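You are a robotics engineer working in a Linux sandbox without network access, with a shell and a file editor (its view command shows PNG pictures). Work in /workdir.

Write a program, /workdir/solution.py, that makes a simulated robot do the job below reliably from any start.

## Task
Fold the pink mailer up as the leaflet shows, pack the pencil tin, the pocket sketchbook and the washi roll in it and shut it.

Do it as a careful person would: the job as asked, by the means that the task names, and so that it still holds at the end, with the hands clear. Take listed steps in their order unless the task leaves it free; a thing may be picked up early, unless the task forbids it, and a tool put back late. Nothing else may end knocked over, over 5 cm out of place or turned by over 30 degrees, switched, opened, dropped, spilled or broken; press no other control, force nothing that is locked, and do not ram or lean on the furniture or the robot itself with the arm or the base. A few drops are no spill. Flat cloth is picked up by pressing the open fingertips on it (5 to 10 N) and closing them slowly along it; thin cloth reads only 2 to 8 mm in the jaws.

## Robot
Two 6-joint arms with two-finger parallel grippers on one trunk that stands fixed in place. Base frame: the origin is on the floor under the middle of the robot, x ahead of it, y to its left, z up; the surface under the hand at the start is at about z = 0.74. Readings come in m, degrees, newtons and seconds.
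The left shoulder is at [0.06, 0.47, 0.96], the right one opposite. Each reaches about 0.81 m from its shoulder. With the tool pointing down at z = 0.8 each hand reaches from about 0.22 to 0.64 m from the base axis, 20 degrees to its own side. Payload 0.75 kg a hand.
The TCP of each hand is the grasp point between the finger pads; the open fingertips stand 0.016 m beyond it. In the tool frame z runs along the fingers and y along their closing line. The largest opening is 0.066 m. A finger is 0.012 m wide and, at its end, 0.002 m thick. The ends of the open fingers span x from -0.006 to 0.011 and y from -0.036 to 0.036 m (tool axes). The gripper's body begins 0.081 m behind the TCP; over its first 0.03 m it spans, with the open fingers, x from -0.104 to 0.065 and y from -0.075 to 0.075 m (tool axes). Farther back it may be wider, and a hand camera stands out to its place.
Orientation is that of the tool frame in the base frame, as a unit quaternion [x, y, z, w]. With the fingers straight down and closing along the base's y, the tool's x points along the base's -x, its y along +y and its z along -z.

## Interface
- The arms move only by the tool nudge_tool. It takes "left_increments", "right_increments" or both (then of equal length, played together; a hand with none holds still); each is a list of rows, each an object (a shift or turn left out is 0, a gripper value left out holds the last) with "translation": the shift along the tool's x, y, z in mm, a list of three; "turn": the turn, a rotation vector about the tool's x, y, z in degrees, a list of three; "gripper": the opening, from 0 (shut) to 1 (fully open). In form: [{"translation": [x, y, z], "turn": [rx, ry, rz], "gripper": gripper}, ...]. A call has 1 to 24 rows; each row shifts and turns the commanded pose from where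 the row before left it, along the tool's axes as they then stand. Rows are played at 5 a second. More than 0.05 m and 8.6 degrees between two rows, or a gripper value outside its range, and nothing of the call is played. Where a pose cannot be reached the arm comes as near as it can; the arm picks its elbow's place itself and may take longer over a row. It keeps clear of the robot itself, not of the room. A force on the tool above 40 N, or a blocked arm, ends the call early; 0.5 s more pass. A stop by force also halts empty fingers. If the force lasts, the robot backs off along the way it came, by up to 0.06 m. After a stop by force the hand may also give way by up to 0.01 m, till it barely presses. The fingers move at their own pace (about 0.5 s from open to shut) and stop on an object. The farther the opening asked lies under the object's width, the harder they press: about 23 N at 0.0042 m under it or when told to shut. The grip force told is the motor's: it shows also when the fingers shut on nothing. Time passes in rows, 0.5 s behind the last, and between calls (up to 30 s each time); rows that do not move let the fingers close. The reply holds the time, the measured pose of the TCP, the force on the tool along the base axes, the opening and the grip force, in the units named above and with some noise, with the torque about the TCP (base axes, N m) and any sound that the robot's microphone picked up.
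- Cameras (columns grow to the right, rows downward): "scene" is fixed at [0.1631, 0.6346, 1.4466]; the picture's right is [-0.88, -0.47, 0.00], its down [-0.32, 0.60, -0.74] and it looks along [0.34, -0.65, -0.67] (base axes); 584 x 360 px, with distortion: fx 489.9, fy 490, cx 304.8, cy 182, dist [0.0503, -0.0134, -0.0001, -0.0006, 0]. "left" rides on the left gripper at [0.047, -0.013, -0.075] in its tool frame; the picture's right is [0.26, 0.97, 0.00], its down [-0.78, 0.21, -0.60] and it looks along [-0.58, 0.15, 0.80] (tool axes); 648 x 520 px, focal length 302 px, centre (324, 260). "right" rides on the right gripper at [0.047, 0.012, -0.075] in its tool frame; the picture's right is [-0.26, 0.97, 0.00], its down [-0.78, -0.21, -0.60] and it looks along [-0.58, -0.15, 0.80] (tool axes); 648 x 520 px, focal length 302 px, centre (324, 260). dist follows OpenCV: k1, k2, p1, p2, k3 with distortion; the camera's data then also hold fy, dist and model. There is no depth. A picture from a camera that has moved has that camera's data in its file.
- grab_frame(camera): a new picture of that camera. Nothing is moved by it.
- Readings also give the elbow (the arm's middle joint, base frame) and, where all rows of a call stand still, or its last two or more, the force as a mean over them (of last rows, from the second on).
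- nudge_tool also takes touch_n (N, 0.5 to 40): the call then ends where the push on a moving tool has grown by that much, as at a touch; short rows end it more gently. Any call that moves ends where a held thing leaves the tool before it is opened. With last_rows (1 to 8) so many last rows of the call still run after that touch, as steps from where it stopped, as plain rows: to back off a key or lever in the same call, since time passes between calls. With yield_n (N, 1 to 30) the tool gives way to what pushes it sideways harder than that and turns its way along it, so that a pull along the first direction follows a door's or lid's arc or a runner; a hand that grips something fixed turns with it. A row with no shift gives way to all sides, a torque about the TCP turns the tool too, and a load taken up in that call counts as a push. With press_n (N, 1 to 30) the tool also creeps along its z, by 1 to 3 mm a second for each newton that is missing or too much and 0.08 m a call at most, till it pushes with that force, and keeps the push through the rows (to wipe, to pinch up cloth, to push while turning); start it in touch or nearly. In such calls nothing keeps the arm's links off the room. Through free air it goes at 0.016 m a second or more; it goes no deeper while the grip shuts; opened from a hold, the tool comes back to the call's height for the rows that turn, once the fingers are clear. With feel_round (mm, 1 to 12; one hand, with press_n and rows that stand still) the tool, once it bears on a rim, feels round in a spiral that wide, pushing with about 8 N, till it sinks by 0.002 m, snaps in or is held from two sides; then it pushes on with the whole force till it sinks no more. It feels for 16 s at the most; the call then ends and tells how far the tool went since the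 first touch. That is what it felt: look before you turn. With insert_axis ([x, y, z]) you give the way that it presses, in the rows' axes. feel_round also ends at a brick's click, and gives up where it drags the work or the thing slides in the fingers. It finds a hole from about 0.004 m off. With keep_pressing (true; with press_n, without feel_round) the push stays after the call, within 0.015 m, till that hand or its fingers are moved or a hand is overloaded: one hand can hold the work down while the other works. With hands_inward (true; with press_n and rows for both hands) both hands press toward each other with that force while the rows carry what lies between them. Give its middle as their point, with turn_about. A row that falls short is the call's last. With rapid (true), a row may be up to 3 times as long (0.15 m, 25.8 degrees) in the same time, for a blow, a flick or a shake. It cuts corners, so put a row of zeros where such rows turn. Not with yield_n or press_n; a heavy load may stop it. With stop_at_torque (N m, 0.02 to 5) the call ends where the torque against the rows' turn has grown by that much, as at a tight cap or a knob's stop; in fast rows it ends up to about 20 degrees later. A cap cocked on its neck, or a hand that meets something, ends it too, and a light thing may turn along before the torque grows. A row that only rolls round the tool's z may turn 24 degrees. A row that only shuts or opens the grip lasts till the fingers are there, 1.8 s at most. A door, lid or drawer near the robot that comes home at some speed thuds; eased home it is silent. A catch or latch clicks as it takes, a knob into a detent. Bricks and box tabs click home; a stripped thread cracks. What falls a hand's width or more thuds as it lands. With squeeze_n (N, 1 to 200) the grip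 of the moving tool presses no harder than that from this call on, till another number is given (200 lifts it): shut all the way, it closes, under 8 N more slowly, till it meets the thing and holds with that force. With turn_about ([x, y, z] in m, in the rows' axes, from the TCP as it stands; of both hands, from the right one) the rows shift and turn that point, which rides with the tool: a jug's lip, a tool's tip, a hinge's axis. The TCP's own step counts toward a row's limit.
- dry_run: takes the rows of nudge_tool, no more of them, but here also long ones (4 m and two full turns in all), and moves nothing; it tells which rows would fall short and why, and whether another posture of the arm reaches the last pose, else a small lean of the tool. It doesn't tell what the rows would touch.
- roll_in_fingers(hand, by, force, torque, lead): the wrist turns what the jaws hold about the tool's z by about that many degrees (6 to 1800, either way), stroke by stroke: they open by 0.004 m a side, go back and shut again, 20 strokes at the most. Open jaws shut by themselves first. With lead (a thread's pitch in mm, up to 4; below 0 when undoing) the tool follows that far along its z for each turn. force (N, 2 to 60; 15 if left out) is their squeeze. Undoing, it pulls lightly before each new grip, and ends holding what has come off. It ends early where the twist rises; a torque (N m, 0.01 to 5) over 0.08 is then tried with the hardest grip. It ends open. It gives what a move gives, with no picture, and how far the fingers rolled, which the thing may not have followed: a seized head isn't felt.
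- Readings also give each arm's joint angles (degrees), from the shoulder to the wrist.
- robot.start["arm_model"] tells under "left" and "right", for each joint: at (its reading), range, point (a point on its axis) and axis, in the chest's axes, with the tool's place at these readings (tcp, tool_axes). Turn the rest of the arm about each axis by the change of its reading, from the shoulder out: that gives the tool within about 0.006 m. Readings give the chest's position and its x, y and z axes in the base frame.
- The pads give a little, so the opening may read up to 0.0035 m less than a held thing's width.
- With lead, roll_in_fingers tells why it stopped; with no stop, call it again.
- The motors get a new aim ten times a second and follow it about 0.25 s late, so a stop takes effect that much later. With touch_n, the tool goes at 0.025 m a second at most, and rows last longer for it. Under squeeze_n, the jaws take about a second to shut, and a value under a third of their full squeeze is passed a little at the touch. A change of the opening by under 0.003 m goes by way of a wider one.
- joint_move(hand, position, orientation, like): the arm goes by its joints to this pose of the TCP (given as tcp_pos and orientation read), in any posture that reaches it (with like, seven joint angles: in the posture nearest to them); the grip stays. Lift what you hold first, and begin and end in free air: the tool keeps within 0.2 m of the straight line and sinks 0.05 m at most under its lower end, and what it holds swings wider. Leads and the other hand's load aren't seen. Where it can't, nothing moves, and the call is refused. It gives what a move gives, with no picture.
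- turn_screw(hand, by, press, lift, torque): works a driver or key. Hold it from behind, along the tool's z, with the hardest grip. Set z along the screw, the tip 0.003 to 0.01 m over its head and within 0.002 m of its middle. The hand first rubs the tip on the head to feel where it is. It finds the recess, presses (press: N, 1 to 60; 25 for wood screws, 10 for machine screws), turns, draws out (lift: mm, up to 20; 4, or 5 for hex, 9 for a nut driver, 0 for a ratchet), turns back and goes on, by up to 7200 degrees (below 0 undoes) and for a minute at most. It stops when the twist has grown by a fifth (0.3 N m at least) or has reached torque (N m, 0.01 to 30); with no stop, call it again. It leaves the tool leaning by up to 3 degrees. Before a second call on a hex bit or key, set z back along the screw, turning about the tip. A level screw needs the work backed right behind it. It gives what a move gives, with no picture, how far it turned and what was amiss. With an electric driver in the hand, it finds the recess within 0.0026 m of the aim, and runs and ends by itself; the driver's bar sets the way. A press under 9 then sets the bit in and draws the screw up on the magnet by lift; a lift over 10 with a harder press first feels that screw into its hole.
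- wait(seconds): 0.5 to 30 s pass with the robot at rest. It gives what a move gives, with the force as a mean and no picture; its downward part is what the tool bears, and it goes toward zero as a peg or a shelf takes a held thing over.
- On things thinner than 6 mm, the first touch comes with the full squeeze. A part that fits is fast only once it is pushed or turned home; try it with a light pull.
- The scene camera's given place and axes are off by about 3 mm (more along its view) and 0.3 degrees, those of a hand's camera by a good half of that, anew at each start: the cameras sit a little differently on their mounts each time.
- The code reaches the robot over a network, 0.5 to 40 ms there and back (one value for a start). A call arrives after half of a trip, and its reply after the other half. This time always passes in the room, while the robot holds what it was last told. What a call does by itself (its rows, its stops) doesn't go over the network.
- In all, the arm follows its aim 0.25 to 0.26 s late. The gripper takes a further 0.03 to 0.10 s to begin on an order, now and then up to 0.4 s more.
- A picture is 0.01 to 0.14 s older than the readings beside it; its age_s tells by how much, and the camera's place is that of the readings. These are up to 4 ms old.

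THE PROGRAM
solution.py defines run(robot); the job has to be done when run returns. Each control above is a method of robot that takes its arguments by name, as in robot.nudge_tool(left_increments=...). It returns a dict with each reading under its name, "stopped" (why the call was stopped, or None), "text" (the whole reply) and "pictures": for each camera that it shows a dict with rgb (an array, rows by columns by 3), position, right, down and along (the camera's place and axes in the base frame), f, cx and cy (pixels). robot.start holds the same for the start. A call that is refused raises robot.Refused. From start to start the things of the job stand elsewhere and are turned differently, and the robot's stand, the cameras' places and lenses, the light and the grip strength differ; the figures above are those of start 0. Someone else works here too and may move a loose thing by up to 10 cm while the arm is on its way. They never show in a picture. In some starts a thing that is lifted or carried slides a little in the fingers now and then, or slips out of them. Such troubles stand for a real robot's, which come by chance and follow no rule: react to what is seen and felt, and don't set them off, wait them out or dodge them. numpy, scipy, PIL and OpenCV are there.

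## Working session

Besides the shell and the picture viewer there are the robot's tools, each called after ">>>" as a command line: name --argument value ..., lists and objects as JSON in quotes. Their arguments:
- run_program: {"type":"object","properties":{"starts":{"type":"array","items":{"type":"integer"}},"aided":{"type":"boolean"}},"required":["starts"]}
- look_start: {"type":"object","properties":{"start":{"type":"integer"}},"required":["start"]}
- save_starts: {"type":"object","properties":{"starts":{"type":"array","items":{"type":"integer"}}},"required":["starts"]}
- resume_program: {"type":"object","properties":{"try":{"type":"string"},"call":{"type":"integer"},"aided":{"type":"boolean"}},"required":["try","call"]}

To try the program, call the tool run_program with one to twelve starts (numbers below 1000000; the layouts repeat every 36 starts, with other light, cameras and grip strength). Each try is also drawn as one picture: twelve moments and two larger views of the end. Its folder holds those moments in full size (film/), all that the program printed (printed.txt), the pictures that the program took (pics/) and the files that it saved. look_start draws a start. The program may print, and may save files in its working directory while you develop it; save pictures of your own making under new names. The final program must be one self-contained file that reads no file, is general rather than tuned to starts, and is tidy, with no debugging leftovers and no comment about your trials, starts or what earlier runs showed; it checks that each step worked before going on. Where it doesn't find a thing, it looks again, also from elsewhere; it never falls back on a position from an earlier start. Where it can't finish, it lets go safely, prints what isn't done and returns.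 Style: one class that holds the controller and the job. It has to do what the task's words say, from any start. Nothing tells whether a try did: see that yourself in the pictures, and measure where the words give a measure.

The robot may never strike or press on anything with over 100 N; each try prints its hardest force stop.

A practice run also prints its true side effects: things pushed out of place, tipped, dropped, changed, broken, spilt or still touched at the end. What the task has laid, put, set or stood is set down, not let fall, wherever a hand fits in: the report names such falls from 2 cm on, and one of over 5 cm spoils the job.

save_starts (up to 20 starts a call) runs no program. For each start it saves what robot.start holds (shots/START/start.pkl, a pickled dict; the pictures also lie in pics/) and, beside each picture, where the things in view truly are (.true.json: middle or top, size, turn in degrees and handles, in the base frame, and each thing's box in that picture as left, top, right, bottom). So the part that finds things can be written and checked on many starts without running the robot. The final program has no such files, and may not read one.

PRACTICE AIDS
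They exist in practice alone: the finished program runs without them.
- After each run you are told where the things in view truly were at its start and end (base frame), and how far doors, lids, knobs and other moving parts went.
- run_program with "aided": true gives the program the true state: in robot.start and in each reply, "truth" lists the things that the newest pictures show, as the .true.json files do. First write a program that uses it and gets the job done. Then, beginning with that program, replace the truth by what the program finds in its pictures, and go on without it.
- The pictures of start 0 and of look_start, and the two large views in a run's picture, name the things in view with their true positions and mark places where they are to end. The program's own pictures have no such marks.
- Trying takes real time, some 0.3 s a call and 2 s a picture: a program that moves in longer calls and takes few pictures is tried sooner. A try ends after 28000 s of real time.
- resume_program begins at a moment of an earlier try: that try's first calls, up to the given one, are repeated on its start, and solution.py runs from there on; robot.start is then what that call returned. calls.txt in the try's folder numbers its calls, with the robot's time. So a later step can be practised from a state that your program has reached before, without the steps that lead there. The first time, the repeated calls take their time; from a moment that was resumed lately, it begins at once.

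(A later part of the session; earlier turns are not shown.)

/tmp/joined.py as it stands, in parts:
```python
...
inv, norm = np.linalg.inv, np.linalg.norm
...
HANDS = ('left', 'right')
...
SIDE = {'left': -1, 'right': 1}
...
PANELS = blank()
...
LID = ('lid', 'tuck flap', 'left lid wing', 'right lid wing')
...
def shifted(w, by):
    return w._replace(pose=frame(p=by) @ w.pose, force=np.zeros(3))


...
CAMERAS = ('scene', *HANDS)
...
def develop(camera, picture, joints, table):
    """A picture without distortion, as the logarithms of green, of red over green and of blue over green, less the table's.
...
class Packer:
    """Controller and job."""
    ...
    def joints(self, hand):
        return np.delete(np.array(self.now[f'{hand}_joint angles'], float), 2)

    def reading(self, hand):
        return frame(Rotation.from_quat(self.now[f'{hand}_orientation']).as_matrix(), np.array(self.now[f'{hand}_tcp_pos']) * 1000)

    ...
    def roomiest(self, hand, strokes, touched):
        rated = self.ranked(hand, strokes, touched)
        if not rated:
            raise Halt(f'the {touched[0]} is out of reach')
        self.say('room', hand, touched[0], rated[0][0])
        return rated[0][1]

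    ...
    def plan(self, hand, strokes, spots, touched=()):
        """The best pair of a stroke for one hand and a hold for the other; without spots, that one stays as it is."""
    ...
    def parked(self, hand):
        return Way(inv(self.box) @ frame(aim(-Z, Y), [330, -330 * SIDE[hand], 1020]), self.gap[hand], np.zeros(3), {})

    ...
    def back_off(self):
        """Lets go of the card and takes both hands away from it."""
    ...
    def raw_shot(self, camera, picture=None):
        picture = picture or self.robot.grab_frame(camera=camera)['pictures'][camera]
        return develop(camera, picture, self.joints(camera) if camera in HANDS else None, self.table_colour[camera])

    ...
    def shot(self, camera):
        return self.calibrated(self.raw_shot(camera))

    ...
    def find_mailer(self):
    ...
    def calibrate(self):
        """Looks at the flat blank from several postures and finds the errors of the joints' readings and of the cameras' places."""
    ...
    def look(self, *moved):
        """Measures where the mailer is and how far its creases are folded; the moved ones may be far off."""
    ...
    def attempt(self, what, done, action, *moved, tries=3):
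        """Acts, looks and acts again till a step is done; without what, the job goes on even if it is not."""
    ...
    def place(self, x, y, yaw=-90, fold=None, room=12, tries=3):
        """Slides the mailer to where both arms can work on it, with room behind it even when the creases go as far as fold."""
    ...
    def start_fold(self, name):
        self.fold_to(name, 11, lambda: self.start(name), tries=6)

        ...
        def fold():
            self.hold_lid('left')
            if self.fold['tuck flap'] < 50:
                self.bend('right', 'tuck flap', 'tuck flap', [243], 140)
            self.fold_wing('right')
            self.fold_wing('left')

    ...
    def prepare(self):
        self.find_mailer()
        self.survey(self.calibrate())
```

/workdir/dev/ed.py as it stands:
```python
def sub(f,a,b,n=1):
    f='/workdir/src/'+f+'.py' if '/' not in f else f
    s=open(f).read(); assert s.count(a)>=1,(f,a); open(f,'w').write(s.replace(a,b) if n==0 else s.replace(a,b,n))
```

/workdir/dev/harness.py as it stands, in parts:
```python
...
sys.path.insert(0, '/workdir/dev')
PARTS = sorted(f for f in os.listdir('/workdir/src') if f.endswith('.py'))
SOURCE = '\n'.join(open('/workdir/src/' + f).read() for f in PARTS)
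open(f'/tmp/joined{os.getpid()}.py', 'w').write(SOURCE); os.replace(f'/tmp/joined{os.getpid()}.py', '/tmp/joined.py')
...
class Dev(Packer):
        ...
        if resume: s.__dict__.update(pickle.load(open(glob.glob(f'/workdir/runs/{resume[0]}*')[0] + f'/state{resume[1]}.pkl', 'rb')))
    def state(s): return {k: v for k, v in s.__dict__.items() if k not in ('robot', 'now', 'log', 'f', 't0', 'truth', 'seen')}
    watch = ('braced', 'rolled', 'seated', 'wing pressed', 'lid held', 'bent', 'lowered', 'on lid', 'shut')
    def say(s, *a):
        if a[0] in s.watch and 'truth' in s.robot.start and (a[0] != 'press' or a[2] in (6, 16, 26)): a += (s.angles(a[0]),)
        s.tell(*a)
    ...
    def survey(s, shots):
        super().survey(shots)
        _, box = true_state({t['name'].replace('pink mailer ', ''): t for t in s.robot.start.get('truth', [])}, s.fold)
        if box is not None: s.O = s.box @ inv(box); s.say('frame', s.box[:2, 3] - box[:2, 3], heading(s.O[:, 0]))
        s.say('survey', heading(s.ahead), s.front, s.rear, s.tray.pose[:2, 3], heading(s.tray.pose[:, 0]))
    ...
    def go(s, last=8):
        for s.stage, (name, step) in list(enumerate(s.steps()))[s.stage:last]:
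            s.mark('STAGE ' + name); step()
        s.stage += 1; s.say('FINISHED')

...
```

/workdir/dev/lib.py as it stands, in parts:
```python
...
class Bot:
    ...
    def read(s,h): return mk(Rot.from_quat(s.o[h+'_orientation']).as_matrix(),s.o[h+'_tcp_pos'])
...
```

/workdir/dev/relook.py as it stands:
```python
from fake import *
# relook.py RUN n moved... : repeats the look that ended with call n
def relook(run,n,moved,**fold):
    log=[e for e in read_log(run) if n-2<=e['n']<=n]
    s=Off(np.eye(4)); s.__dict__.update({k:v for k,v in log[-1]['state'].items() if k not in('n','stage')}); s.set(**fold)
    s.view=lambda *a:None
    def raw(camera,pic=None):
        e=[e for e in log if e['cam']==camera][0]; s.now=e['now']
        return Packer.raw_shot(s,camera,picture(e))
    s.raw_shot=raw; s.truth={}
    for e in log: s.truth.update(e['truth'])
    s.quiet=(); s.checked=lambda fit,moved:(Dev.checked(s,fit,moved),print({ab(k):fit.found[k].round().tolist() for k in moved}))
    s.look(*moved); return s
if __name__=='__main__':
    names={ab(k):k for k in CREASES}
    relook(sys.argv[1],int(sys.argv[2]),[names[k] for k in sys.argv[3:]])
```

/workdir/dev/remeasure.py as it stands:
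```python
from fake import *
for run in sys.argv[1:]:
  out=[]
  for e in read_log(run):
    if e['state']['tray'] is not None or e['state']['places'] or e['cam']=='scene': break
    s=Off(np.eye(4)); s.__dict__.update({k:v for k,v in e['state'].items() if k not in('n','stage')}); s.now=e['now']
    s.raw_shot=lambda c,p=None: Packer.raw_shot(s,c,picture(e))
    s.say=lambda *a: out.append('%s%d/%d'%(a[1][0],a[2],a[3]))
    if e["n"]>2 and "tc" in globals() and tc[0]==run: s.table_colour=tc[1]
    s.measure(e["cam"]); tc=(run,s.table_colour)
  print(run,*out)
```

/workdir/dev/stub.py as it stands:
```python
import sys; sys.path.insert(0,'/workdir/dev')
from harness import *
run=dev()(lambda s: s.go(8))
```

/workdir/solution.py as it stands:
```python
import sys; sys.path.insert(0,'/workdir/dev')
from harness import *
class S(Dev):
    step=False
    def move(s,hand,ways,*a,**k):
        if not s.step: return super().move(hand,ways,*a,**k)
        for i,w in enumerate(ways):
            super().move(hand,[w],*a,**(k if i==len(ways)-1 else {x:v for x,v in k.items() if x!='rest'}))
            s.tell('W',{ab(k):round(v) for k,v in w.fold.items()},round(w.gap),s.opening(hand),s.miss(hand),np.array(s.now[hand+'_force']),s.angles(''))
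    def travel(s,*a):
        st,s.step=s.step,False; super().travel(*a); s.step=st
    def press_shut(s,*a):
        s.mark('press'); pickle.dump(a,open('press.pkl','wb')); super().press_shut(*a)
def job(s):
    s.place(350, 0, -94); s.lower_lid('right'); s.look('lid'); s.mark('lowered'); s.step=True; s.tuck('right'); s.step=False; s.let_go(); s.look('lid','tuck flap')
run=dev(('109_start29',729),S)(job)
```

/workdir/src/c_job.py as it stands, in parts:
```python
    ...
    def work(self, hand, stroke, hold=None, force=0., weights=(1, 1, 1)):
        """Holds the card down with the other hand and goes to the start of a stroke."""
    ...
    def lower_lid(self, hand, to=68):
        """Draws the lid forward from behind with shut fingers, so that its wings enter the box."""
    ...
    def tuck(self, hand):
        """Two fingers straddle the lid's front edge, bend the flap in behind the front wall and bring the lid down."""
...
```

```bash
cd /workdir/dev; python - <<'E'
from ed import sub
sub('c_job', """        s, lid, flap = SIDE[hand], self.fold['lid'], self.fold['tuck flap']
        stages = [*np.linspace((lid, flap), (50, 121), 6), (60, 120), (69, 116)]
""", """        s, lid, flap = SIDE[hand], self.fold['lid'], self.fold['tuck flap']
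        stages = [*np.linspace((lid, flap), (50, 121), 6), (60, 120), (69, 116), (73, 104, 14, 42), (75, 100, 8)]
        if lid > 62:
            stages = [(lid - 4, flap, 8), (lid, flap, 8)]
        stages += [(max(lid, 82), 96, 8), (91, 90, 16)]
""")
sub('c_job', """stages + [(73, 104, 14, 42), (75, 100, 8), (82, 96, 8), (91, 90, 16)]))
""", """stages))
""")
sub('c_job', """        ways = self.roomiest(hand, itertools.starmap(stroke, itertools.product((20, 35), (8, 16, 24, 0), (1, -1))), LID)
        self.work(hand, ways)
        self.move(hand, ways[2:-4], 40)
""", """        strokes = itertools.starmap(stroke, itertools.product((20, 35), (8, 16, 24, 0), (1, -1)))
        ways, hold = self.plan(hand, strokes, [] if self.holding else [(-82 * s, y, 66) for y in (0, -20)], LID)
        self.work(hand, ways, hold, 18)
        self.move(hand, ways[2:-4], 40)
""")
sub('d_steps', """            self.lower_lid('right')
            self.look('lid')
            self.tuck('right')

        self.place(350, 0, -94)
        self.attempt('shutting the lid', lambda: self.fold['back wall'] + self.fold['lid'] > 175, close, 'lid', 'tuck flap', tries=1)
""", """            if self.fold['lid'] < 10:
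                self.lower_lid('right')
                self.look('lid')
            self.tuck('right')

        if self.fold['lid'] < 10:
            self.place(350, 0, -94)
        self.attempt('shutting the lid', lambda: self.fold['back wall'] + self.fold['lid'] > 175, close, 'lid', 'tuck flap')
""")
sub('d_steps', """    def prepare(self):
        self.find_mailer()
        self.survey(self.calibrate())""", """    def prepare(self):
        self.find_mailer()
        self.survey(self.calibrate())

    def persist(self, step):
        \"\"\"Takes a step up again from what is seen where it came to a halt.\"\"\"
        for left in 2, 1, 0:
            try:
                if left < 2:
                    self.back_off()
                    if self.tray:
                        self.look()
                return step()
            except Halt as halt:
                self.say('AGAIN', halt)
                if not left:
                    raise

    def withdraw(self):
        for _ in range(3):
            with contextlib.suppress(Halt, self.robot.Refused):
                self.back_off()
                for hand in HANDS:
                    self.travel(hand, self.parked(hand))
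                return

    def run(self):
        steps = self.steps()
        try:
            while steps:
                self.persist(steps[0][1])
                del steps[0]
        except (Halt, self.robot.Refused) as trouble:
            print(f'Stopped at {trouble}. Not done: ' + '; '.join(name for name, _ in steps))
        self.withdraw()


def run(robot):
    Packer(robot).run()""")
sub('a_geom', "import functools\n", "import contextlib\nimport functools\n")
sub('b_sight', """        shots = [self.raw_shot(camera, self.now['pictures'][camera]) for camera in CAMERAS]
        self.eye = {shot.camera: inv(self.reading(shot.camera)) @ shot.pose for shot in shots[1:]}
        for aside in None, 0, -120:
            if aside is not None:
                for hand in HANDS:
                    self.travel(hand, shifted(self.parked(hand), Y * aside * -SIDE[hand]))
                shots = list(map(self.raw_shot, CAMERAS))
            share""", """        for aside in None, 0, -120:
            if aside is not None:
                for hand in HANDS:
                    self.travel(hand, shifted(self.parked(hand), Y * aside * -SIDE[hand]))
            shots = list(map(self.raw_shot, CAMERAS))
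            self.eye = {shot.camera: inv(self.reading(shot.camera)) @ shot.pose for shot in shots[1:]}
            share""")
sub('b_sight', """    def raw_shot(self, camera, picture=None):
        picture = picture or self.robot.grab_frame(camera=camera)['pictures'][camera]
""", """    def raw_shot(self, camera):
        picture = self.robot.grab_frame(camera=camera)['pictures'][camera]
""")
sub('d_steps', """        nearest = min(('right inner wall', 'front wall', 'left inner wall'), key=lambda name: (self.box[:3, :3] @ PANELS[name].out) @ [.2, 1, 0])
        for name in dict.fromkeys((nearest, 'right inner wall')):
            self.start_fold(name)
            self.place(370, -110, tries=2)
        for name in 'left inner wall', 'right lid wing':
            self.start_fold(name)
        spots = [(-20, 0), (-40, 0), (-60, 0), (-60, -25), (-105, -10)]
""", """        nearest = min(('right inner wall', 'front wall', 'left inner wall'), key=lambda name: (self.box[:3, :3] @ PANELS[name].out) @ [.2, 1, 0])
        if self.fold['back wall'] < 8:
            for name in dict.fromkeys((nearest, 'right inner wall')):
                self.start_fold(name)
                self.place(370, -110, tries=2)
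            for name in 'left inner wall', 'right lid wing':
                self.start_fold(name)
        spots = [(-20, 0), (-40, 0), (-60, 0), (-60, -25), (-105, -10)]
""")
E
sed -i "s/s.mark('STAGE ' + name); step()/s.mark('STAGE ' + name); s.persist(step)/; s/s.stage += 1; s.say('FINISHED')/s.stage += 1; s.say('FINISHED'); s.withdraw()/" harness.py
grep -n "raw_shot(" *.py | head -5
cat > build.py <<'E'
import re, os
src='\n'.join(open('/workdir/src/'+f).read() for f in sorted(os.listdir('/workdir/src')) if f.endswith('.py'))
src=''.join(l for l in src.splitlines(True) if not re.match(r'\s*self\.(say|mark|checked)\(',l))
src=re.sub(r'\n\n\n+(    # ---)',r'\n\n\1',src)
src=re.sub(r'\n\n\n\n+',r'\n\n\n',src)
src=re.sub(r'([^\n])\n\n(class |def |# ----)',r'\1\n\n\n\2',src)
src=re.sub(r'(# ------+ [^\n]*)\n\n\n',r'\1\n\n',src)
compile(src,'solution.py','exec')
open('/workdir/final.py','w').write(src); print(len(src.splitlines()),'lines')
E
python build.py; cd ..; cp dev/stub.py solution.py
```

```text
relook.py:9:        return Packer.raw_shot(s,camera,picture(e))
remeasure.py:7:    s.raw_shot=lambda c,p=None: Packer.raw_shot(s,c,picture(e))
t35.py:7:Dev.measure=lambda s,c:[(s.raw_shot(c),s.raw_shot(c).pose,np.eye(6))]
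t44.py:10:            m,p=find_thing(s.calibrated(s.raw_shot('left',picture(e))),name,s.floor); t=e['truth'].get(name)
t61.py:5:    shot=s.calibrated(s.raw_shot('left',picture(e)))
1797 lines
```

View /workdir/runs/110_start29/film.png

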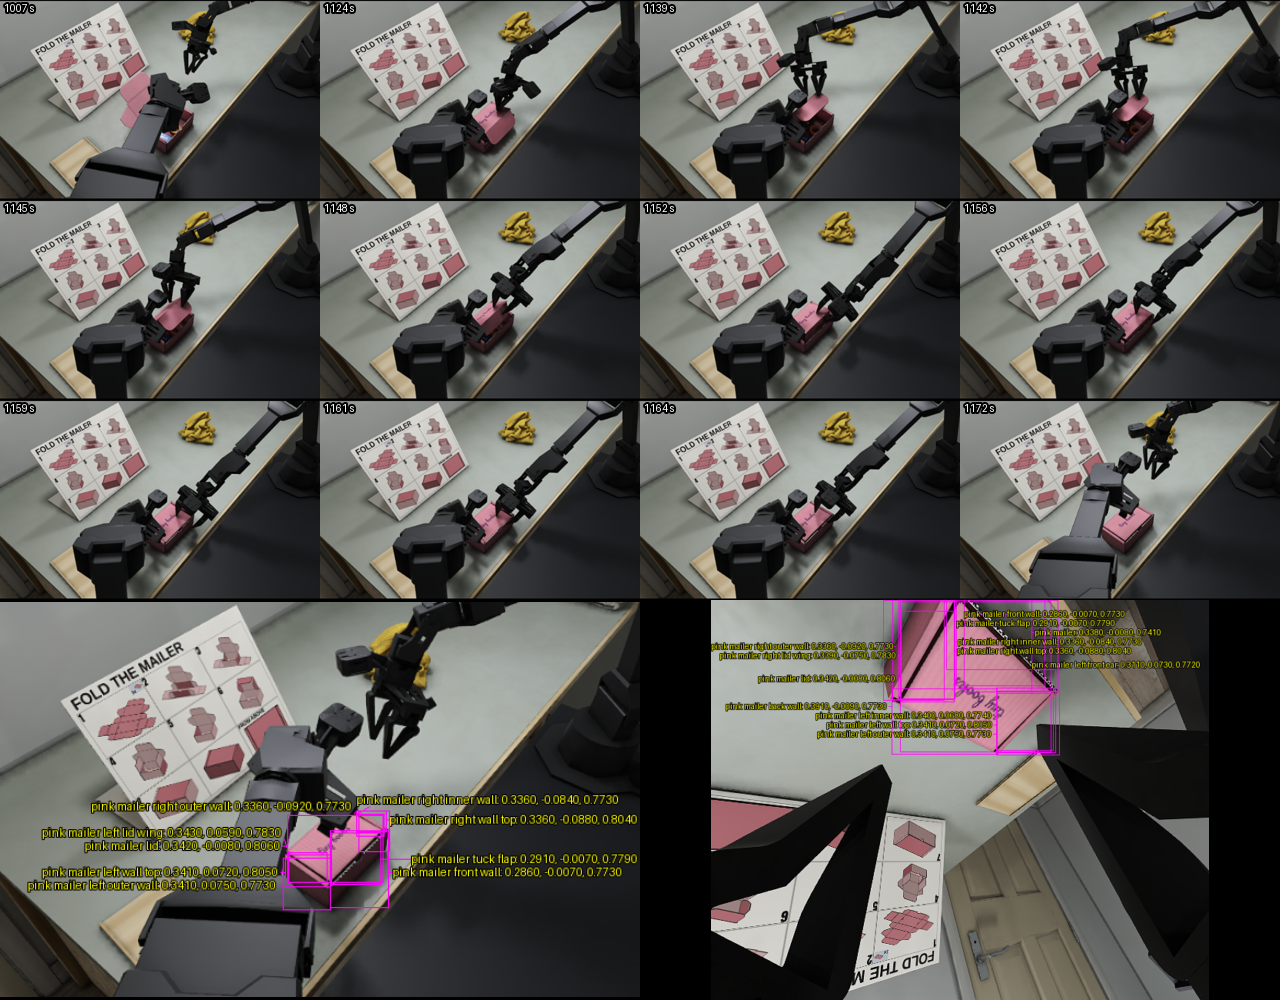

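```bash
cd /workdir/dev; python - <<'E'
s=open('harness.py').read()
s=s.replace("    def state(s): return","    def raw_shot(s, camera, picture=None):\n        return develop(camera, picture, s.joints(camera) if camera in HANDS else None, s.table_colour[camera]) if picture else super().raw_shot(camera)\n    def state(s): return",1)
open('harness.py','w').write(s)
E
sed -i 's/Packer.raw_shot(/Dev.raw_shot(/' relook.py remeasure.py; cd ..; cp dev/stub.py solution.py
```

```text
(no output)
```

>>> run_program --starts '[2,3,6,7,9,16]' --aided true

```text
start 2: the program ran to its end; ended at 967 s after 641 calls; force stops 0; side effects: none; picture: runs/111_start2/film.png
truly, at the start (base frame, m): pink mailer middle [0.369, -0.168, 0.741], turned -103.0 degrees; pencil tin middle [0.519, 0.169, 0.754], turned -86.0 degrees; pink mailer inside top [0.373, -0.169, 0.743], turned -103.0 degrees; pocket sketchbook middle [0.365, 0.172, 0.754], turned -7.0 degrees; washi roll middle [0.443, 0.17, 0.754], turned -91.0 degrees; pink mailer back wall middle [0.45, -0.186, 0.741], turned to -0.0 degrees (shut 90.0, open 0.0); pink mailer left outer wall middle [0.395, -0.056, 0.741], turned to -0.0 degrees (shut 90.0, open 0.0); order board middle [0.443, 0.17, 0.745], turned -91.0 degrees; pink mailer left back ear middle [0.471, -0.086, 0.741], turned to 0.0 degrees (shut 90.0, open 0.0); pink mailer front wall middle [0.289, -0.149, 0.741], turned to 0.0 degrees (shut 90.0, open 0.0); pink mailer left wall top middle [0.402, -0.022, 0.741], turned to -0.0 degrees (shut 90.0, open 0.0); pink mailer left front ear middle [0.312, -0.05, 0.741], turned to -0.0 degrees (shut 90.0, open 0.0); pink mailer right outer wall middle [0.344, -0.28, 0.741], turned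 to -0.0 degrees (shut 90.0, open 0.0); pink mailer right back ear middle [0.426, -0.286, 0.741], turned to 0.0 degrees (shut 90.0, open 0.0); pink mailer left inner wall middle [0.41, 0.011, 0.741], turned to -0.0 degrees (shut 90.0, open 0.0); pink mailer lid middle [0.529, -0.204, 0.741], turned to -0.0 degrees (shut 90.0, open 0.0)
truly, at the end (base frame, m): pink mailer middle [0.34, -0.057, 0.741], turned -86.0 degrees; pencil tin middle [0.519, 0.169, 0.754], turned -86.0 degrees; pink mailer inside top [0.344, -0.056, 0.743], turned -86.0 degrees; pocket sketchbook middle [0.365, 0.172, 0.754], turned -7.0 degrees; washi roll middle [0.443, 0.17, 0.754], turned -91.0 degrees; pink mailer left inner wall middle [0.332, 0.039, 0.808], turned to 73.2 degrees (shut 90.0, open 0.0); pink mailer left wall top middle [0.33, 0.067, 0.793], turned to 34.8 degrees (shut 90.0, open 0.0); pink mailer right lid wing middle [0.469, -0.142, 0.82], turned to 13.5 degrees (shut 90.0, open 0.0); pink mailer left lid wing middle [0.456, 0.047, 0.814], turned to 0.1 degrees (shut 90.0, open 0.0); pink mailer left back ear middle [0.376, 0.027, 0.778], turned to 88.2 degrees (shut 90.0, open 0.0); pink mailer left front ear middle [0.295, 0.022, 0.777], turned to 84.9 degrees (shut 90.0, open 0.0); pink mailer right back ear middle [0.388, -0.134, 0.778], turned to 88.9 degrees (shut 90.0, open 0.0); pink mailer left outer wall middle [0.332, 0.047, 0.766], turned to 50.0 degrees (shut 90.0, open 0.0); pink mailer right front ear middle [0.307, -0.14, 0.777], turned to 89.3 degrees (shut 90.0, open 0.0); pink mailer lid middle [0.464, -0.047, 0.814], turned to -48.6 degrees (shut 90.0, open 0.0); pink mailer back wall middle [0.404, -0.052, 0.771], turned to 66.3 degrees (shut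 90.0, open 0.0)
truly, parts that move: pink mailer back wall turns from 90 (shut) to 0 (open) degrees: -0 at the start, -0.1 to 143.4 on the way, 66.3 at the end; pink mailer left outer wall turns from 90 (shut) to 0 (open) degrees: -0 at the start, -0.2 to 90.5 on the way, 50 at the end; pink mailer left back ear turns from 90 (shut) to 0 (open) degrees: 0 at the start, -12.2 to 165.3 on the way, 88.2 at the end; pink mailer front wall turns from 90 (shut) to 0 (open) degrees: 0 at the start, 0 to 140.1 on the way, 72.5 at the end; pink mailer left wall top turns from 90 (shut) to 0 (open) degrees: -0 at the start, -1.7 to 64 on the way, 34.8 at the end; pink mailer left front ear turns from 90 (shut) to 0 (open) degrees: -0 at the start, -6.5 to 164.8 on the way, 84.9 at the end; pink mailer right outer wall turns from 90 (shut) to 0 (open) degrees: -0 at the start, -0.4 to 4.4 on the way, 0.9 at the end; pink mailer right back ear turns from 90 (shut) to 0 (open) degrees: 0 at the start, -11.7 to 169.9 on the way, 88.9 at the end

start 3: the program ran to its end; ended at 1082 s after 709 calls; force stops 0; side effects: none; picture: runs/111_start3/film.png
truly, at the start (base frame, m): pink mailer middle [0.305, -0.163, 0.741], turned -70.0 degrees; pencil tin middle [0.482, 0.173, 0.754], turned -85.0 degrees; pink mailer inside top [0.309, -0.162, 0.743], turned -70.0 degrees; pocket sketchbook middle [0.328, 0.174, 0.754], turned -6.0 degrees; washi roll middle [0.406, 0.174, 0.754], turned -90.0 degrees; pink mailer back wall middle [0.384, -0.135, 0.741], turned to -0.0 degrees (shut 90.0, open 0.0); order board middle [0.406, 0.174, 0.745], turned -90.0 degrees; pink mailer left outer wall middle [0.267, -0.055, 0.741], turned to -0.0 degrees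 (shut 90.0, open 0.0); pink mailer left back ear middle [0.348, -0.039, 0.741], turned to 0.0 degrees (shut 90.0, open 0.0); pink mailer front wall middle [0.227, -0.191, 0.741], turned to 0.0 degrees (shut 90.0, open 0.0); pink mailer right back ear middle [0.417, -0.232, 0.741], turned to 0.0 degrees (shut 90.0, open 0.0); pink mailer right outer wall middle [0.344, -0.271, 0.741], turned to -0.0 degrees (shut 90.0, open 0.0); pink mailer left wall top middle [0.255, -0.022, 0.741], turned to -0.0 degrees (shut 90.0, open 0.0); pink mailer left front ear middle [0.194, -0.094, 0.741], turned to -0.0 degrees (shut 90.0, open 0.0); pink mailer lid middle [0.46, -0.108, 0.741], turned to -0.0 degrees (shut 90.0, open 0.0); pink mailer left lid wing middle [0.428, -0.018, 0.741], turned to 0.0 degrees (shut 90.0, open 0.0)
truly, at the end (base frame, m): pink mailer middle [0.343, -0.055, 0.741], turned -88.0 degrees; pencil tin middle [0.482, 0.173, 0.754], turned -85.0 degrees; pink mailer inside top [0.347, -0.055, 0.743], turned -88.0 degrees; pocket sketchbook middle [0.328, 0.174, 0.754], turned -6.0 degrees; washi roll middle [0.406, 0.174, 0.754], turned -90.0 degrees; pink mailer left inner wall middle [0.34, 0.041, 0.807], turned to 71.9 degrees (shut 90.0, open 0.0); pink mailer left wall top middle [0.339, 0.07, 0.793], turned to 37.1 degrees (shut 90.0, open 0.0); pink mailer right lid wing middle [0.467, -0.144, 0.823], turned to 19.0 degrees (shut 90.0, open 0.0); pink mailer left lid wing middle [0.463, 0.045, 0.816], turned to 0.1 degrees (shut 90.0, open 0.0); pink mailer left back ear middle [0.383, 0.029, 0.778], turned to 83.4 degrees (shut 90.0, open 0.0); pink mailer right back ear middle [0.389, -0.133, 0.778], turned to 90.1 degrees (shut 90.0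, open 0.0); pink mailer left front ear middle [0.302, 0.023, 0.777], turned to 92.0 degrees (shut 90.0, open 0.0); pink mailer left outer wall middle [0.339, 0.049, 0.765], turned to 49.1 degrees (shut 90.0, open 0.0); pink mailer lid middle [0.466, -0.05, 0.816], turned to -48.0 degrees (shut 90.0, open 0.0); pink mailer right front ear middle [0.308, -0.136, 0.777], turned to 89.8 degrees (shut 90.0, open 0.0); pink mailer back wall middle [0.407, -0.053, 0.771], turned to 67.3 degrees (shut 90.0, open 0.0)
truly, parts that move: pink mailer back wall turns from 90 (shut) to 0 (open) degrees: -0 at the start, -0.3 to 144.7 on the way, 67.3 at the end; pink mailer left outer wall turns from 90 (shut) to 0 (open) degrees: -0 at the start, -0.3 to 90.5 on the way, 49.1 at the end; pink mailer left back ear turns from 90 (shut) to 0 (open) degrees: 0 at the start, -14.5 to 159.9 on the way, 83.4 at the end; pink mailer front wall turns from 90 (shut) to 0 (open) degrees: 0 at the start, 0 to 140.9 on the way, 73.1 at the end; pink mailer right back ear turns from 90 (shut) to 0 (open) degrees: 0 at the start, -14 to 169.6 on the way, 90.1 at the end; pink mailer right outer wall turns from 90 (shut) to 0 (open) degrees: -0 at the start, -0.1 to 4.2 on the way, 0.9 at the end; pink mailer left wall top turns from 90 (shut) to 0 (open) degrees: -0 at the start, -1.2 to 67.5 on the way, 37.1 at the end; pink mailer left front ear turns from 90 (shut) to 0 (open) degrees: -0 at the start, -7.5 to 172 on the way, 92 at the end

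start 6: the program ran to its end; ended at 976 s after 645 calls; force stops 1, the hardest at 42 N; side effects: none; picture: runs/111_start6/film.png
truly, at the start (base frame, m): pink mailer middle [0.388, -0.164, 0.741], turned -89.0 degrees; pencil tin middle [0.583, 0.158, 0.754], turned -88.0 degrees; pink mailer inside top [0.392, -0.164, 0.743], turned -89.0 degrees; pocket sketchbook middle [0.429, 0.167, 0.754], turned -9.0 degrees; washi roll middle [0.507, 0.162, 0.754], turned -93.0 degrees; pink mailer front wall middle [0.306, -0.166, 0.741], turned to 0.0 degrees (shut 90.0, open 0.0); pink mailer right outer wall middle [0.391, -0.279, 0.741], turned to -0.0 degrees (shut 90.0, open 0.0); pink mailer back wall middle [0.472, -0.163, 0.741], turned to -0.0 degrees (shut 90.0, open 0.0); pink mailer right front ear middle [0.309, -0.268, 0.741], turned to -0.0 degrees (shut 90.0, open 0.0); pink mailer right back ear middle [0.472, -0.266, 0.741], turned to 0.0 degrees (shut 90.0, open 0.0); pink mailer left outer wall middle [0.386, -0.049, 0.741], turned to -0.0 degrees (shut 90.0, open 0.0); pink mailer right wall top middle [0.391, -0.314, 0.741], turned to -0.0 degrees (shut 90.0, open 0.0); pink mailer left front ear middle [0.305, -0.063, 0.741], turned to -0.0 degrees (shut 90.0, open 0.0); pink mailer left back ear middle [0.468, -0.06, 0.741], turned to 0.0 degrees (shut 90.0, open 0.0); pink mailer right inner wall middle [0.392, -0.348, 0.741], turned to -0.0 degrees (shut 90.0, open 0.0); pink mailer left wall top middle [0.386, -0.015, 0.741], turned to -0.0 degrees (shut 90.0, open 0.0)
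truly, at the end (base frame, m): pink mailer middle [0.348, -0.057, 0.741], turned -90.0 degrees; pencil tin middle [0.583, 0.158, 0.754], turned -88.0 degrees; pink mailer inside top [0.352, -0.057, 0.743], turned -90.0 degrees; pocket sketchbook middle [0.429, 0.167, 0.754], turned -9.0 degrees; washi roll middle [0.507, 0.162, 0.754], turned -93.0 degrees; pink mailer left inner wall middle [0.348, 0.04, 0.812], turned to 72.5 degrees (shut 90.0, open 0.0); pink mailer left wall top middle [0.348, 0.066, 0.794], turned to 27.9 degrees (shut 90.0, open 0.0); pink mailer right lid wing middle [0.47, -0.15, 0.822], turned to 17.5 degrees (shut 90.0, open 0.0); pink mailer left lid wing middle [0.471, 0.039, 0.815], turned to 0.1 degrees (shut 90.0, open 0.0); pink mailer left back ear middle [0.391, 0.026, 0.778], turned to 83.5 degrees (shut 90.0, open 0.0); pink mailer left front ear middle [0.308, 0.023, 0.777], turned to 90.7 degrees (shut 90.0, open 0.0); pink mailer left outer wall middle [0.348, 0.046, 0.766], turned to 51.6 degrees (shut 90.0, open 0.0); pink mailer right back ear middle [0.391, -0.137, 0.778], turned to 89.3 degrees (shut 90.0, open 0.0); pink mailer lid middle [0.472, -0.056, 0.815], turned to -48.1 degrees (shut 90.0, open 0.0); pink mailer right front ear middle [0.309, -0.137, 0.777], turned to 88.0 degrees (shut 90.0, open 0.0); pink mailer back wall middle [0.412, -0.056, 0.771], turned to 66.8 degrees (shut 90.0, open 0.0)
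truly, parts that move: pink mailer front wall turns from 90 (shut) to 0 (open) degrees: 0 at the start, 0 to 137.4 on the way, 71 at the end; pink mailer right outer wall turns from 90 (shut) to 0 (open) degrees: -0 at the start, -0.1 to 3.9 on the way, 0.9 at the end; pink mailer back wall turns from 90 (shut) to 0 (open) degrees: -0 at the start, -0.1 to 143.2 on the way, 66.8 at the end; pink mailer right front ear turns from 90 (shut) to 0 (open) degrees: -0 at the start, -2.8 to 167.9 on the way, 88 at the end; pink mailer right back ear turns from 90 (shut) to 0 (open) degrees: 0 at the start, -11.6 to 170.7 on the way, 89.3 at the end; pink mailer left outer wall turns from 90 (shut) to 0 (open) degrees: -0 at the start, -1.1 to 90.9 on the way, 51.6 at the end; pink mailer right wall top turns from 90 (shut) to 0 (open) degrees: -0 at the start, -0.7 to 7.1 on the way, 1 at the end; pink mailer left front ear turns from 90 (shut) to 0 (open) degrees: -0 at the start, -3.4 to 169.8 on the way, 90.7 at the end

start 7: the program ran to its end; ended at 1048 s after 736 calls; force stops 0; side effects: none; picture: runs/111_start7/film.png
truly, at the start (base frame, m): pink mailer middle [0.356, -0.08, 0.741], turned -108.0 degrees; pencil tin middle [0.502, 0.269, 0.754], turned -90.0 degrees; pink mailer inside top [0.36, -0.081, 0.743], turned -108.0 degrees; pocket sketchbook middle [0.349, 0.282, 0.754], turned -11.0 degrees; washi roll middle [0.427, 0.276, 0.754], turned -95.0 degrees; pink mailer front wall middle [0.278, -0.054, 0.741], turned to 0.0 degrees (shut 90.0, open 0.0); pink mailer left outer wall middle [0.392, 0.03, 0.741], turned to -0.0 degrees (shut 90.0, open 0.0); pink mailer left front ear middle [0.31, 0.043, 0.741], turned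 to -0.0 degrees (shut 90.0, open 0.0); pink mailer back wall middle [0.435, -0.105, 0.741], turned to -0.0 degrees (shut 90.0, open 0.0); pink mailer left wall top middle [0.402, 0.063, 0.741], turned to -0.0 degrees (shut 90.0, open 0.0); pink mailer left back ear middle [0.465, -0.007, 0.741], turned to 0.0 degrees (shut 90.0, open 0.0); pink mailer right front ear middle [0.247, -0.152, 0.741], turned to -0.0 degrees (shut 90.0, open 0.0); pink mailer right outer wall middle [0.321, -0.189, 0.741], turned to -0.0 degrees (shut 90.0, open 0.0); pink mailer left inner wall middle [0.413, 0.095, 0.741], turned to -0.0 degrees (shut 90.0, open 0.0); pink mailer right back ear middle [0.402, -0.202, 0.741], turned to 0.0 degrees (shut 90.0, open 0.0); pink mailer right wall top middle [0.31, -0.222, 0.741], turned to -0.0 degrees (shut 90.0, open 0.0)
truly, at the end (base frame, m): pink mailer middle [0.334, -0.052, 0.741], turned -89.0 degrees; pencil tin middle [0.502, 0.269, 0.754], turned -90.0 degrees; pink mailer inside top [0.338, -0.052, 0.743], turned -89.0 degrees; pocket sketchbook middle [0.349, 0.282, 0.754], turned -11.0 degrees; washi roll middle [0.427, 0.276, 0.754], turned -95.0 degrees; pink mailer left inner wall middle [0.332, 0.042, 0.806], turned to 77.0 degrees (shut 90.0, open 0.0); pink mailer left wall top middle [0.332, 0.071, 0.794], turned to 35.1 degrees (shut 90.0, open 0.0); pink mailer right lid wing middle [0.457, -0.144, 0.821], turned to 17.7 degrees (shut 90.0, open 0.0); pink mailer left back ear middle [0.375, 0.03, 0.778], turned to 86.2 degrees (shut 90.0, open 0.0); pink mailer left lid wing middle [0.456, 0.045, 0.815], turned to 0.1 degrees (shut 90.0, open 0.0); pink mailer left front ear middle [0.294, 0.027, 0.777], turned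 to 89.8 degrees (shut 90.0, open 0.0); pink mailer left outer wall middle [0.332, 0.051, 0.766], turned to 50.5 degrees (shut 90.0, open 0.0); pink mailer right back ear middle [0.378, -0.132, 0.778], turned to 87.8 degrees (shut 90.0, open 0.0); pink mailer lid middle [0.458, -0.05, 0.815], turned to -48.9 degrees (shut 90.0, open 0.0); pink mailer right front ear middle [0.296, -0.132, 0.777], turned to 93.1 degrees (shut 90.0, open 0.0); pink mailer back wall middle [0.398, -0.051, 0.771], turned to 66.7 degrees (shut 90.0, open 0.0)
truly, parts that move: pink mailer front wall turns from 90 (shut) to 0 (open) degrees: 0 at the start, 0 to 140 on the way, 72.5 at the end; pink mailer left outer wall turns from 90 (shut) to 0 (open) degrees: -0 at the start, -1.4 to 90.5 on the way, 50.5 at the end; pink mailer left front ear turns from 90 (shut) to 0 (open) degrees: -0 at the start, -6.5 to 172 on the way, 89.8 at the end; pink mailer back wall turns from 90 (shut) to 0 (open) degrees: -0 at the start, -0.1 to 143.6 on the way, 66.7 at the end; pink mailer left wall top turns from 90 (shut) to 0 (open) degrees: -0 at the start, -4.8 to 63.9 on the way, 35.1 at the end; pink mailer left back ear turns from 90 (shut) to 0 (open) degrees: 0 at the start, -12.7 to 165.5 on the way, 86.2 at the end; pink mailer right front ear turns from 90 (shut) to 0 (open) degrees: -0 at the start, -5.9 to 172 on the way, 93.1 at the end; pink mailer right outer wall turns from 90 (shut) to 0 (open) degrees: -0 at the start, -0.2 to 7.2 on the way, 0.7 at the end

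start 9: the program ran to its end; ended at 469 s after 293 calls; force stops 0; side effects: none; picture: runs/111_start9/film.png
truly, at the start (base frame, m): pink mailer middle [0.312, -0.127, 0.741], turned -60.0 degrees; pencil tin middle [0.448, 0.179, 0.754], turned -86.0 degrees; pink mailer inside top [0.315, -0.125, 0.743], turned -60.0 degrees; pocket sketchbook middle [0.294, 0.182, 0.754], turned -7.0 degrees; washi roll middle [0.372, 0.181, 0.754], turned -91.0 degrees; order board middle [0.372, 0.181, 0.745], turned -91.0 degrees; pink mailer left outer wall middle [0.255, -0.027, 0.741], turned to -0.0 degrees (shut 90.0, open 0.0); pink mailer left lid wing middle [0.407, 0.038, 0.741], turned to 0.0 degrees (shut 90.0, open 0.0); pink mailer left wall top middle [0.237, 0.003, 0.741], turned to -0.0 degrees (shut 90.0, open 0.0); pink mailer left front ear middle [0.19, -0.079, 0.741], turned to -0.0 degrees (shut 90.0, open 0.0); pink mailer left back ear middle [0.332, 0.003, 0.741], turned to 0.0 degrees (shut 90.0, open 0.0); pink mailer front wall middle [0.24, -0.168, 0.741], turned to 0.0 degrees (shut 90.0, open 0.0); pink mailer back wall middle [0.384, -0.085, 0.741], turned to -0.0 degrees (shut 90.0, open 0.0); pink mailer left inner wall middle [0.22, 0.033, 0.741], turned to -0.0 degrees (shut 90.0, open 0.0); pink mailer right outer wall middle [0.369, -0.227, 0.741], turned to -0.0 degrees (shut 90.0, open 0.0); pink mailer lid middle [0.455, -0.045, 0.741], turned to -0.0 degrees (shut 90.0, open 0.0)
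truly, at the end (base frame, m): pink mailer middle [0.371, -0.117, 0.741], turned -89.0 degrees; pencil tin middle [0.448, 0.179, 0.754], turned -86.0 degrees; pink mailer inside top [0.375, -0.117, 0.743], turned -89.0 degrees; pocket sketchbook middle [0.294, 0.182, 0.754], turned -7.0 degrees; washi roll middle [0.372, 0.181, 0.754], turned -91.0 degrees; pink mailer left lid wing middle [0.478, -0.02, 0.839], turned to 0.3 degrees (shut 90.0, open 0.0); pink mailer tuck flap middle [0.518, -0.114, 0.906], turned to -1.2 degrees (shut 90.0, open 0.0); pink mailer right front ear middle [0.325, -0.198, 0.779], turned to 89.8 degrees (shut 90.0, open 0.0); pink mailer lid middle [0.48, -0.115, 0.839], turned to 2.5 degrees (shut 90.0, open 0.0); pink mailer right lid wing middle [0.474, -0.209, 0.843], turned to 21.1 degrees (shut 90.0, open 0.0); pink mailer left back ear middle [0.418, -0.034, 0.779], turned to 85.5 degrees (shut 90.0, open 0.0); pink mailer right inner wall middle [0.374, -0.299, 0.751], turned to 17.7 degrees (shut 90.0, open 0.0); pink mailer right outer wall middle [0.373, -0.232, 0.742], turned to 0.0 degrees (shut 90.0, open 0.0); pink mailer right wall top middle [0.373, -0.267, 0.742], turned to 0.7 degrees (shut 90.0, open 0.0); pink mailer left front ear middle [0.322, -0.038, 0.779], turned to 90.9 degrees (shut 90.0, open 0.0); pink mailer right back ear middle [0.441, -0.218, 0.766], turned to -4.1 degrees (shut 90.0, open 0.0)
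truly, parts that move: pink mailer left outer wall turns from 90 (shut) to 0 (open) degrees: -0 at the start, -0.2 to 0.7 on the way, 0.1 at the end; pink mailer left lid wing turns from 90 (shut) to 0 (open) degrees: 0 at the start, 0 to 0.3 on the way, 0.3 at the end; pink mailer left wall top turns from 90 (shut) to 0 (open) degrees: -0 at the start, -1.3 to 1.5 on the way, 0.8 at the end; pink mailer left front ear turns from 90 (shut) to 0 (open) degrees: -0 at the start, -6.9 to 170.2 on the way, 90.9 at the end; pink mailer left back ear turns from 90 (shut) to 0 (open) degrees: 0 at the start, -14.5 to 163.8 on the way, 85.5 at the end; pink mailer front wall turns from 90 (shut) to 0 (open) degrees: 0 at the start, 0 to 140.3 on the way, 59.6 at the end; pink mailer back wall turns from 90 (shut) to 0 (open) degrees: -0 at the start, -0.3 to 144.7 on the way, 58.2 at the end; pink mailer left inner wall turns from 90 (shut) to 0 (open) degrees: -0 at the start, -0 to 30.1 on the way, 16 at the end

start 16: the program ran to its end; ended at 469 s after 301 calls; force stops 0; side effects: none; picture: runs/111_start16/film.png
truly, at the start (base frame, m): pink mailer middle [0.319, -0.087, 0.741], turned -69.0 degrees; pencil tin middle [0.479, 0.208, 0.754], turned -89.0 degrees; pink mailer inside top [0.323, -0.085, 0.743], turned -69.0 degrees; pocket sketchbook middle [0.326, 0.219, 0.754], turned -10.0 degrees; washi roll middle [0.403, 0.213, 0.754], turned -94.0 degrees; order board middle [0.403, 0.213, 0.745], turned -94.0 degrees; pink mailer back wall middle [0.396, -0.057, 0.741], turned to -0.0 degrees (shut 90.0, open 0.0); pink mailer right outer wall middle [0.361, -0.194, 0.741], turned to -0.0 degrees (shut 90.0, open 0.0); pink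 mailer front wall middle [0.242, -0.117, 0.741], turned to 0.0 degrees (shut 90.0, open 0.0); pink mailer right back ear middle [0.432, -0.153, 0.741], turned to 0.0 degrees (shut 90.0, open 0.0); pink mailer right front ear middle [0.28, -0.212, 0.741], turned to -0.0 degrees (shut 90.0, open 0.0); pink mailer right wall top middle [0.373, -0.226, 0.741], turned to -0.0 degrees (shut 90.0, open 0.0); pink mailer left outer wall middle [0.277, 0.02, 0.741], turned to -0.0 degrees (shut 90.0, open 0.0); pink mailer right inner wall middle [0.386, -0.258, 0.741], turned to -0.0 degrees (shut 90.0, open 0.0); pink mailer left back ear middle [0.358, 0.038, 0.741], turned to 0.0 degrees (shut 90.0, open 0.0); pink mailer lid middle [0.472, -0.027, 0.741], turned to -0.0 degrees (shut 90.0, open 0.0)
truly, at the end (base frame, m): pink mailer middle [0.375, -0.104, 0.741], turned -88.0 degrees; pink mailer inside top [0.379, -0.104, 0.743], turned -88.0 degrees; pocket sketchbook middle [0.326, 0.219, 0.754], turned -10.0 degrees; pink mailer left lid wing middle [0.484, -0.005, 0.837], turned to 0.2 degrees (shut 90.0, open 0.0); pink mailer tuck flap middle [0.528, -0.099, 0.903], turned to 0.3 degrees (shut 90.0, open 0.0); pink mailer right front ear middle [0.331, -0.186, 0.779], turned to 88.4 degrees (shut 90.0, open 0.0); pink mailer right lid wing middle [0.482, -0.194, 0.841], turned to 20.9 degrees (shut 90.0, open 0.0); pink mailer lid middle [0.487, -0.1, 0.837], turned to 0.7 degrees (shut 90.0, open 0.0); pink mailer left back ear middle [0.421, -0.021, 0.779], turned to 85.4 degrees (shut 90.0, open 0.0); pink mailer right inner wall middle [0.38, -0.286, 0.752], turned to 18.4 degrees (shut 90.0, open 0.0); pink mailer right wall top middle [0.38, -0.253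, 0.742], turned to 0.9 degrees (shut 90.0, open 0.0); pink mailer right outer wall middle [0.378, -0.219, 0.742], turned to 0.1 degrees (shut 90.0, open 0.0); pink mailer right back ear middle [0.447, -0.204, 0.766], turned to -3.6 degrees (shut 90.0, open 0.0); pink mailer left front ear middle [0.326, -0.024, 0.779], turned to 86.2 degrees (shut 90.0, open 0.0); pink mailer front wall middle [0.308, -0.106, 0.769], turned to 60.5 degrees (shut 90.0, open 0.0); pink mailer back wall middle [0.444, -0.102, 0.768], turned to 57.5 degrees (shut 90.0, open 0.0)
truly, parts that move: pink mailer back wall turns from 90 (shut) to 0 (open) degrees: -0 at the start, -0.2 to 144.6 on the way, 57.5 at the end; pink mailer right outer wall turns from 90 (shut) to 0 (open) degrees: -0 at the start, -0.3 to 4 on the way, 0.1 at the end; pink mailer front wall turns from 90 (shut) to 0 (open) degrees: 0 at the start, 0 to 139 on the way, 60.5 at the end; pink mailer right back ear turns from 90 (shut) to 0 (open) degrees: 0 at the start, -13.8 to 0.3 on the way, -3.6 at the end; pink mailer right front ear turns from 90 (shut) to 0 (open) degrees: -0 at the start, -4.6 to 164.8 on the way, 88.4 at the end; pink mailer right wall top turns from 90 (shut) to 0 (open) degrees: -0 at the start, -1.1 to 7 on the way, 0.9 at the end; pink mailer left outer wall turns from 90 (shut) to 0 (open) degrees: -0 at the start, -0.4 to 0.7 on the way, 0.2 at the end; pink mailer right inner wall turns from 90 (shut) to 0 (open) degrees: -0 at the start, -0 to 33.4 on the way, 18.4 at the end
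```

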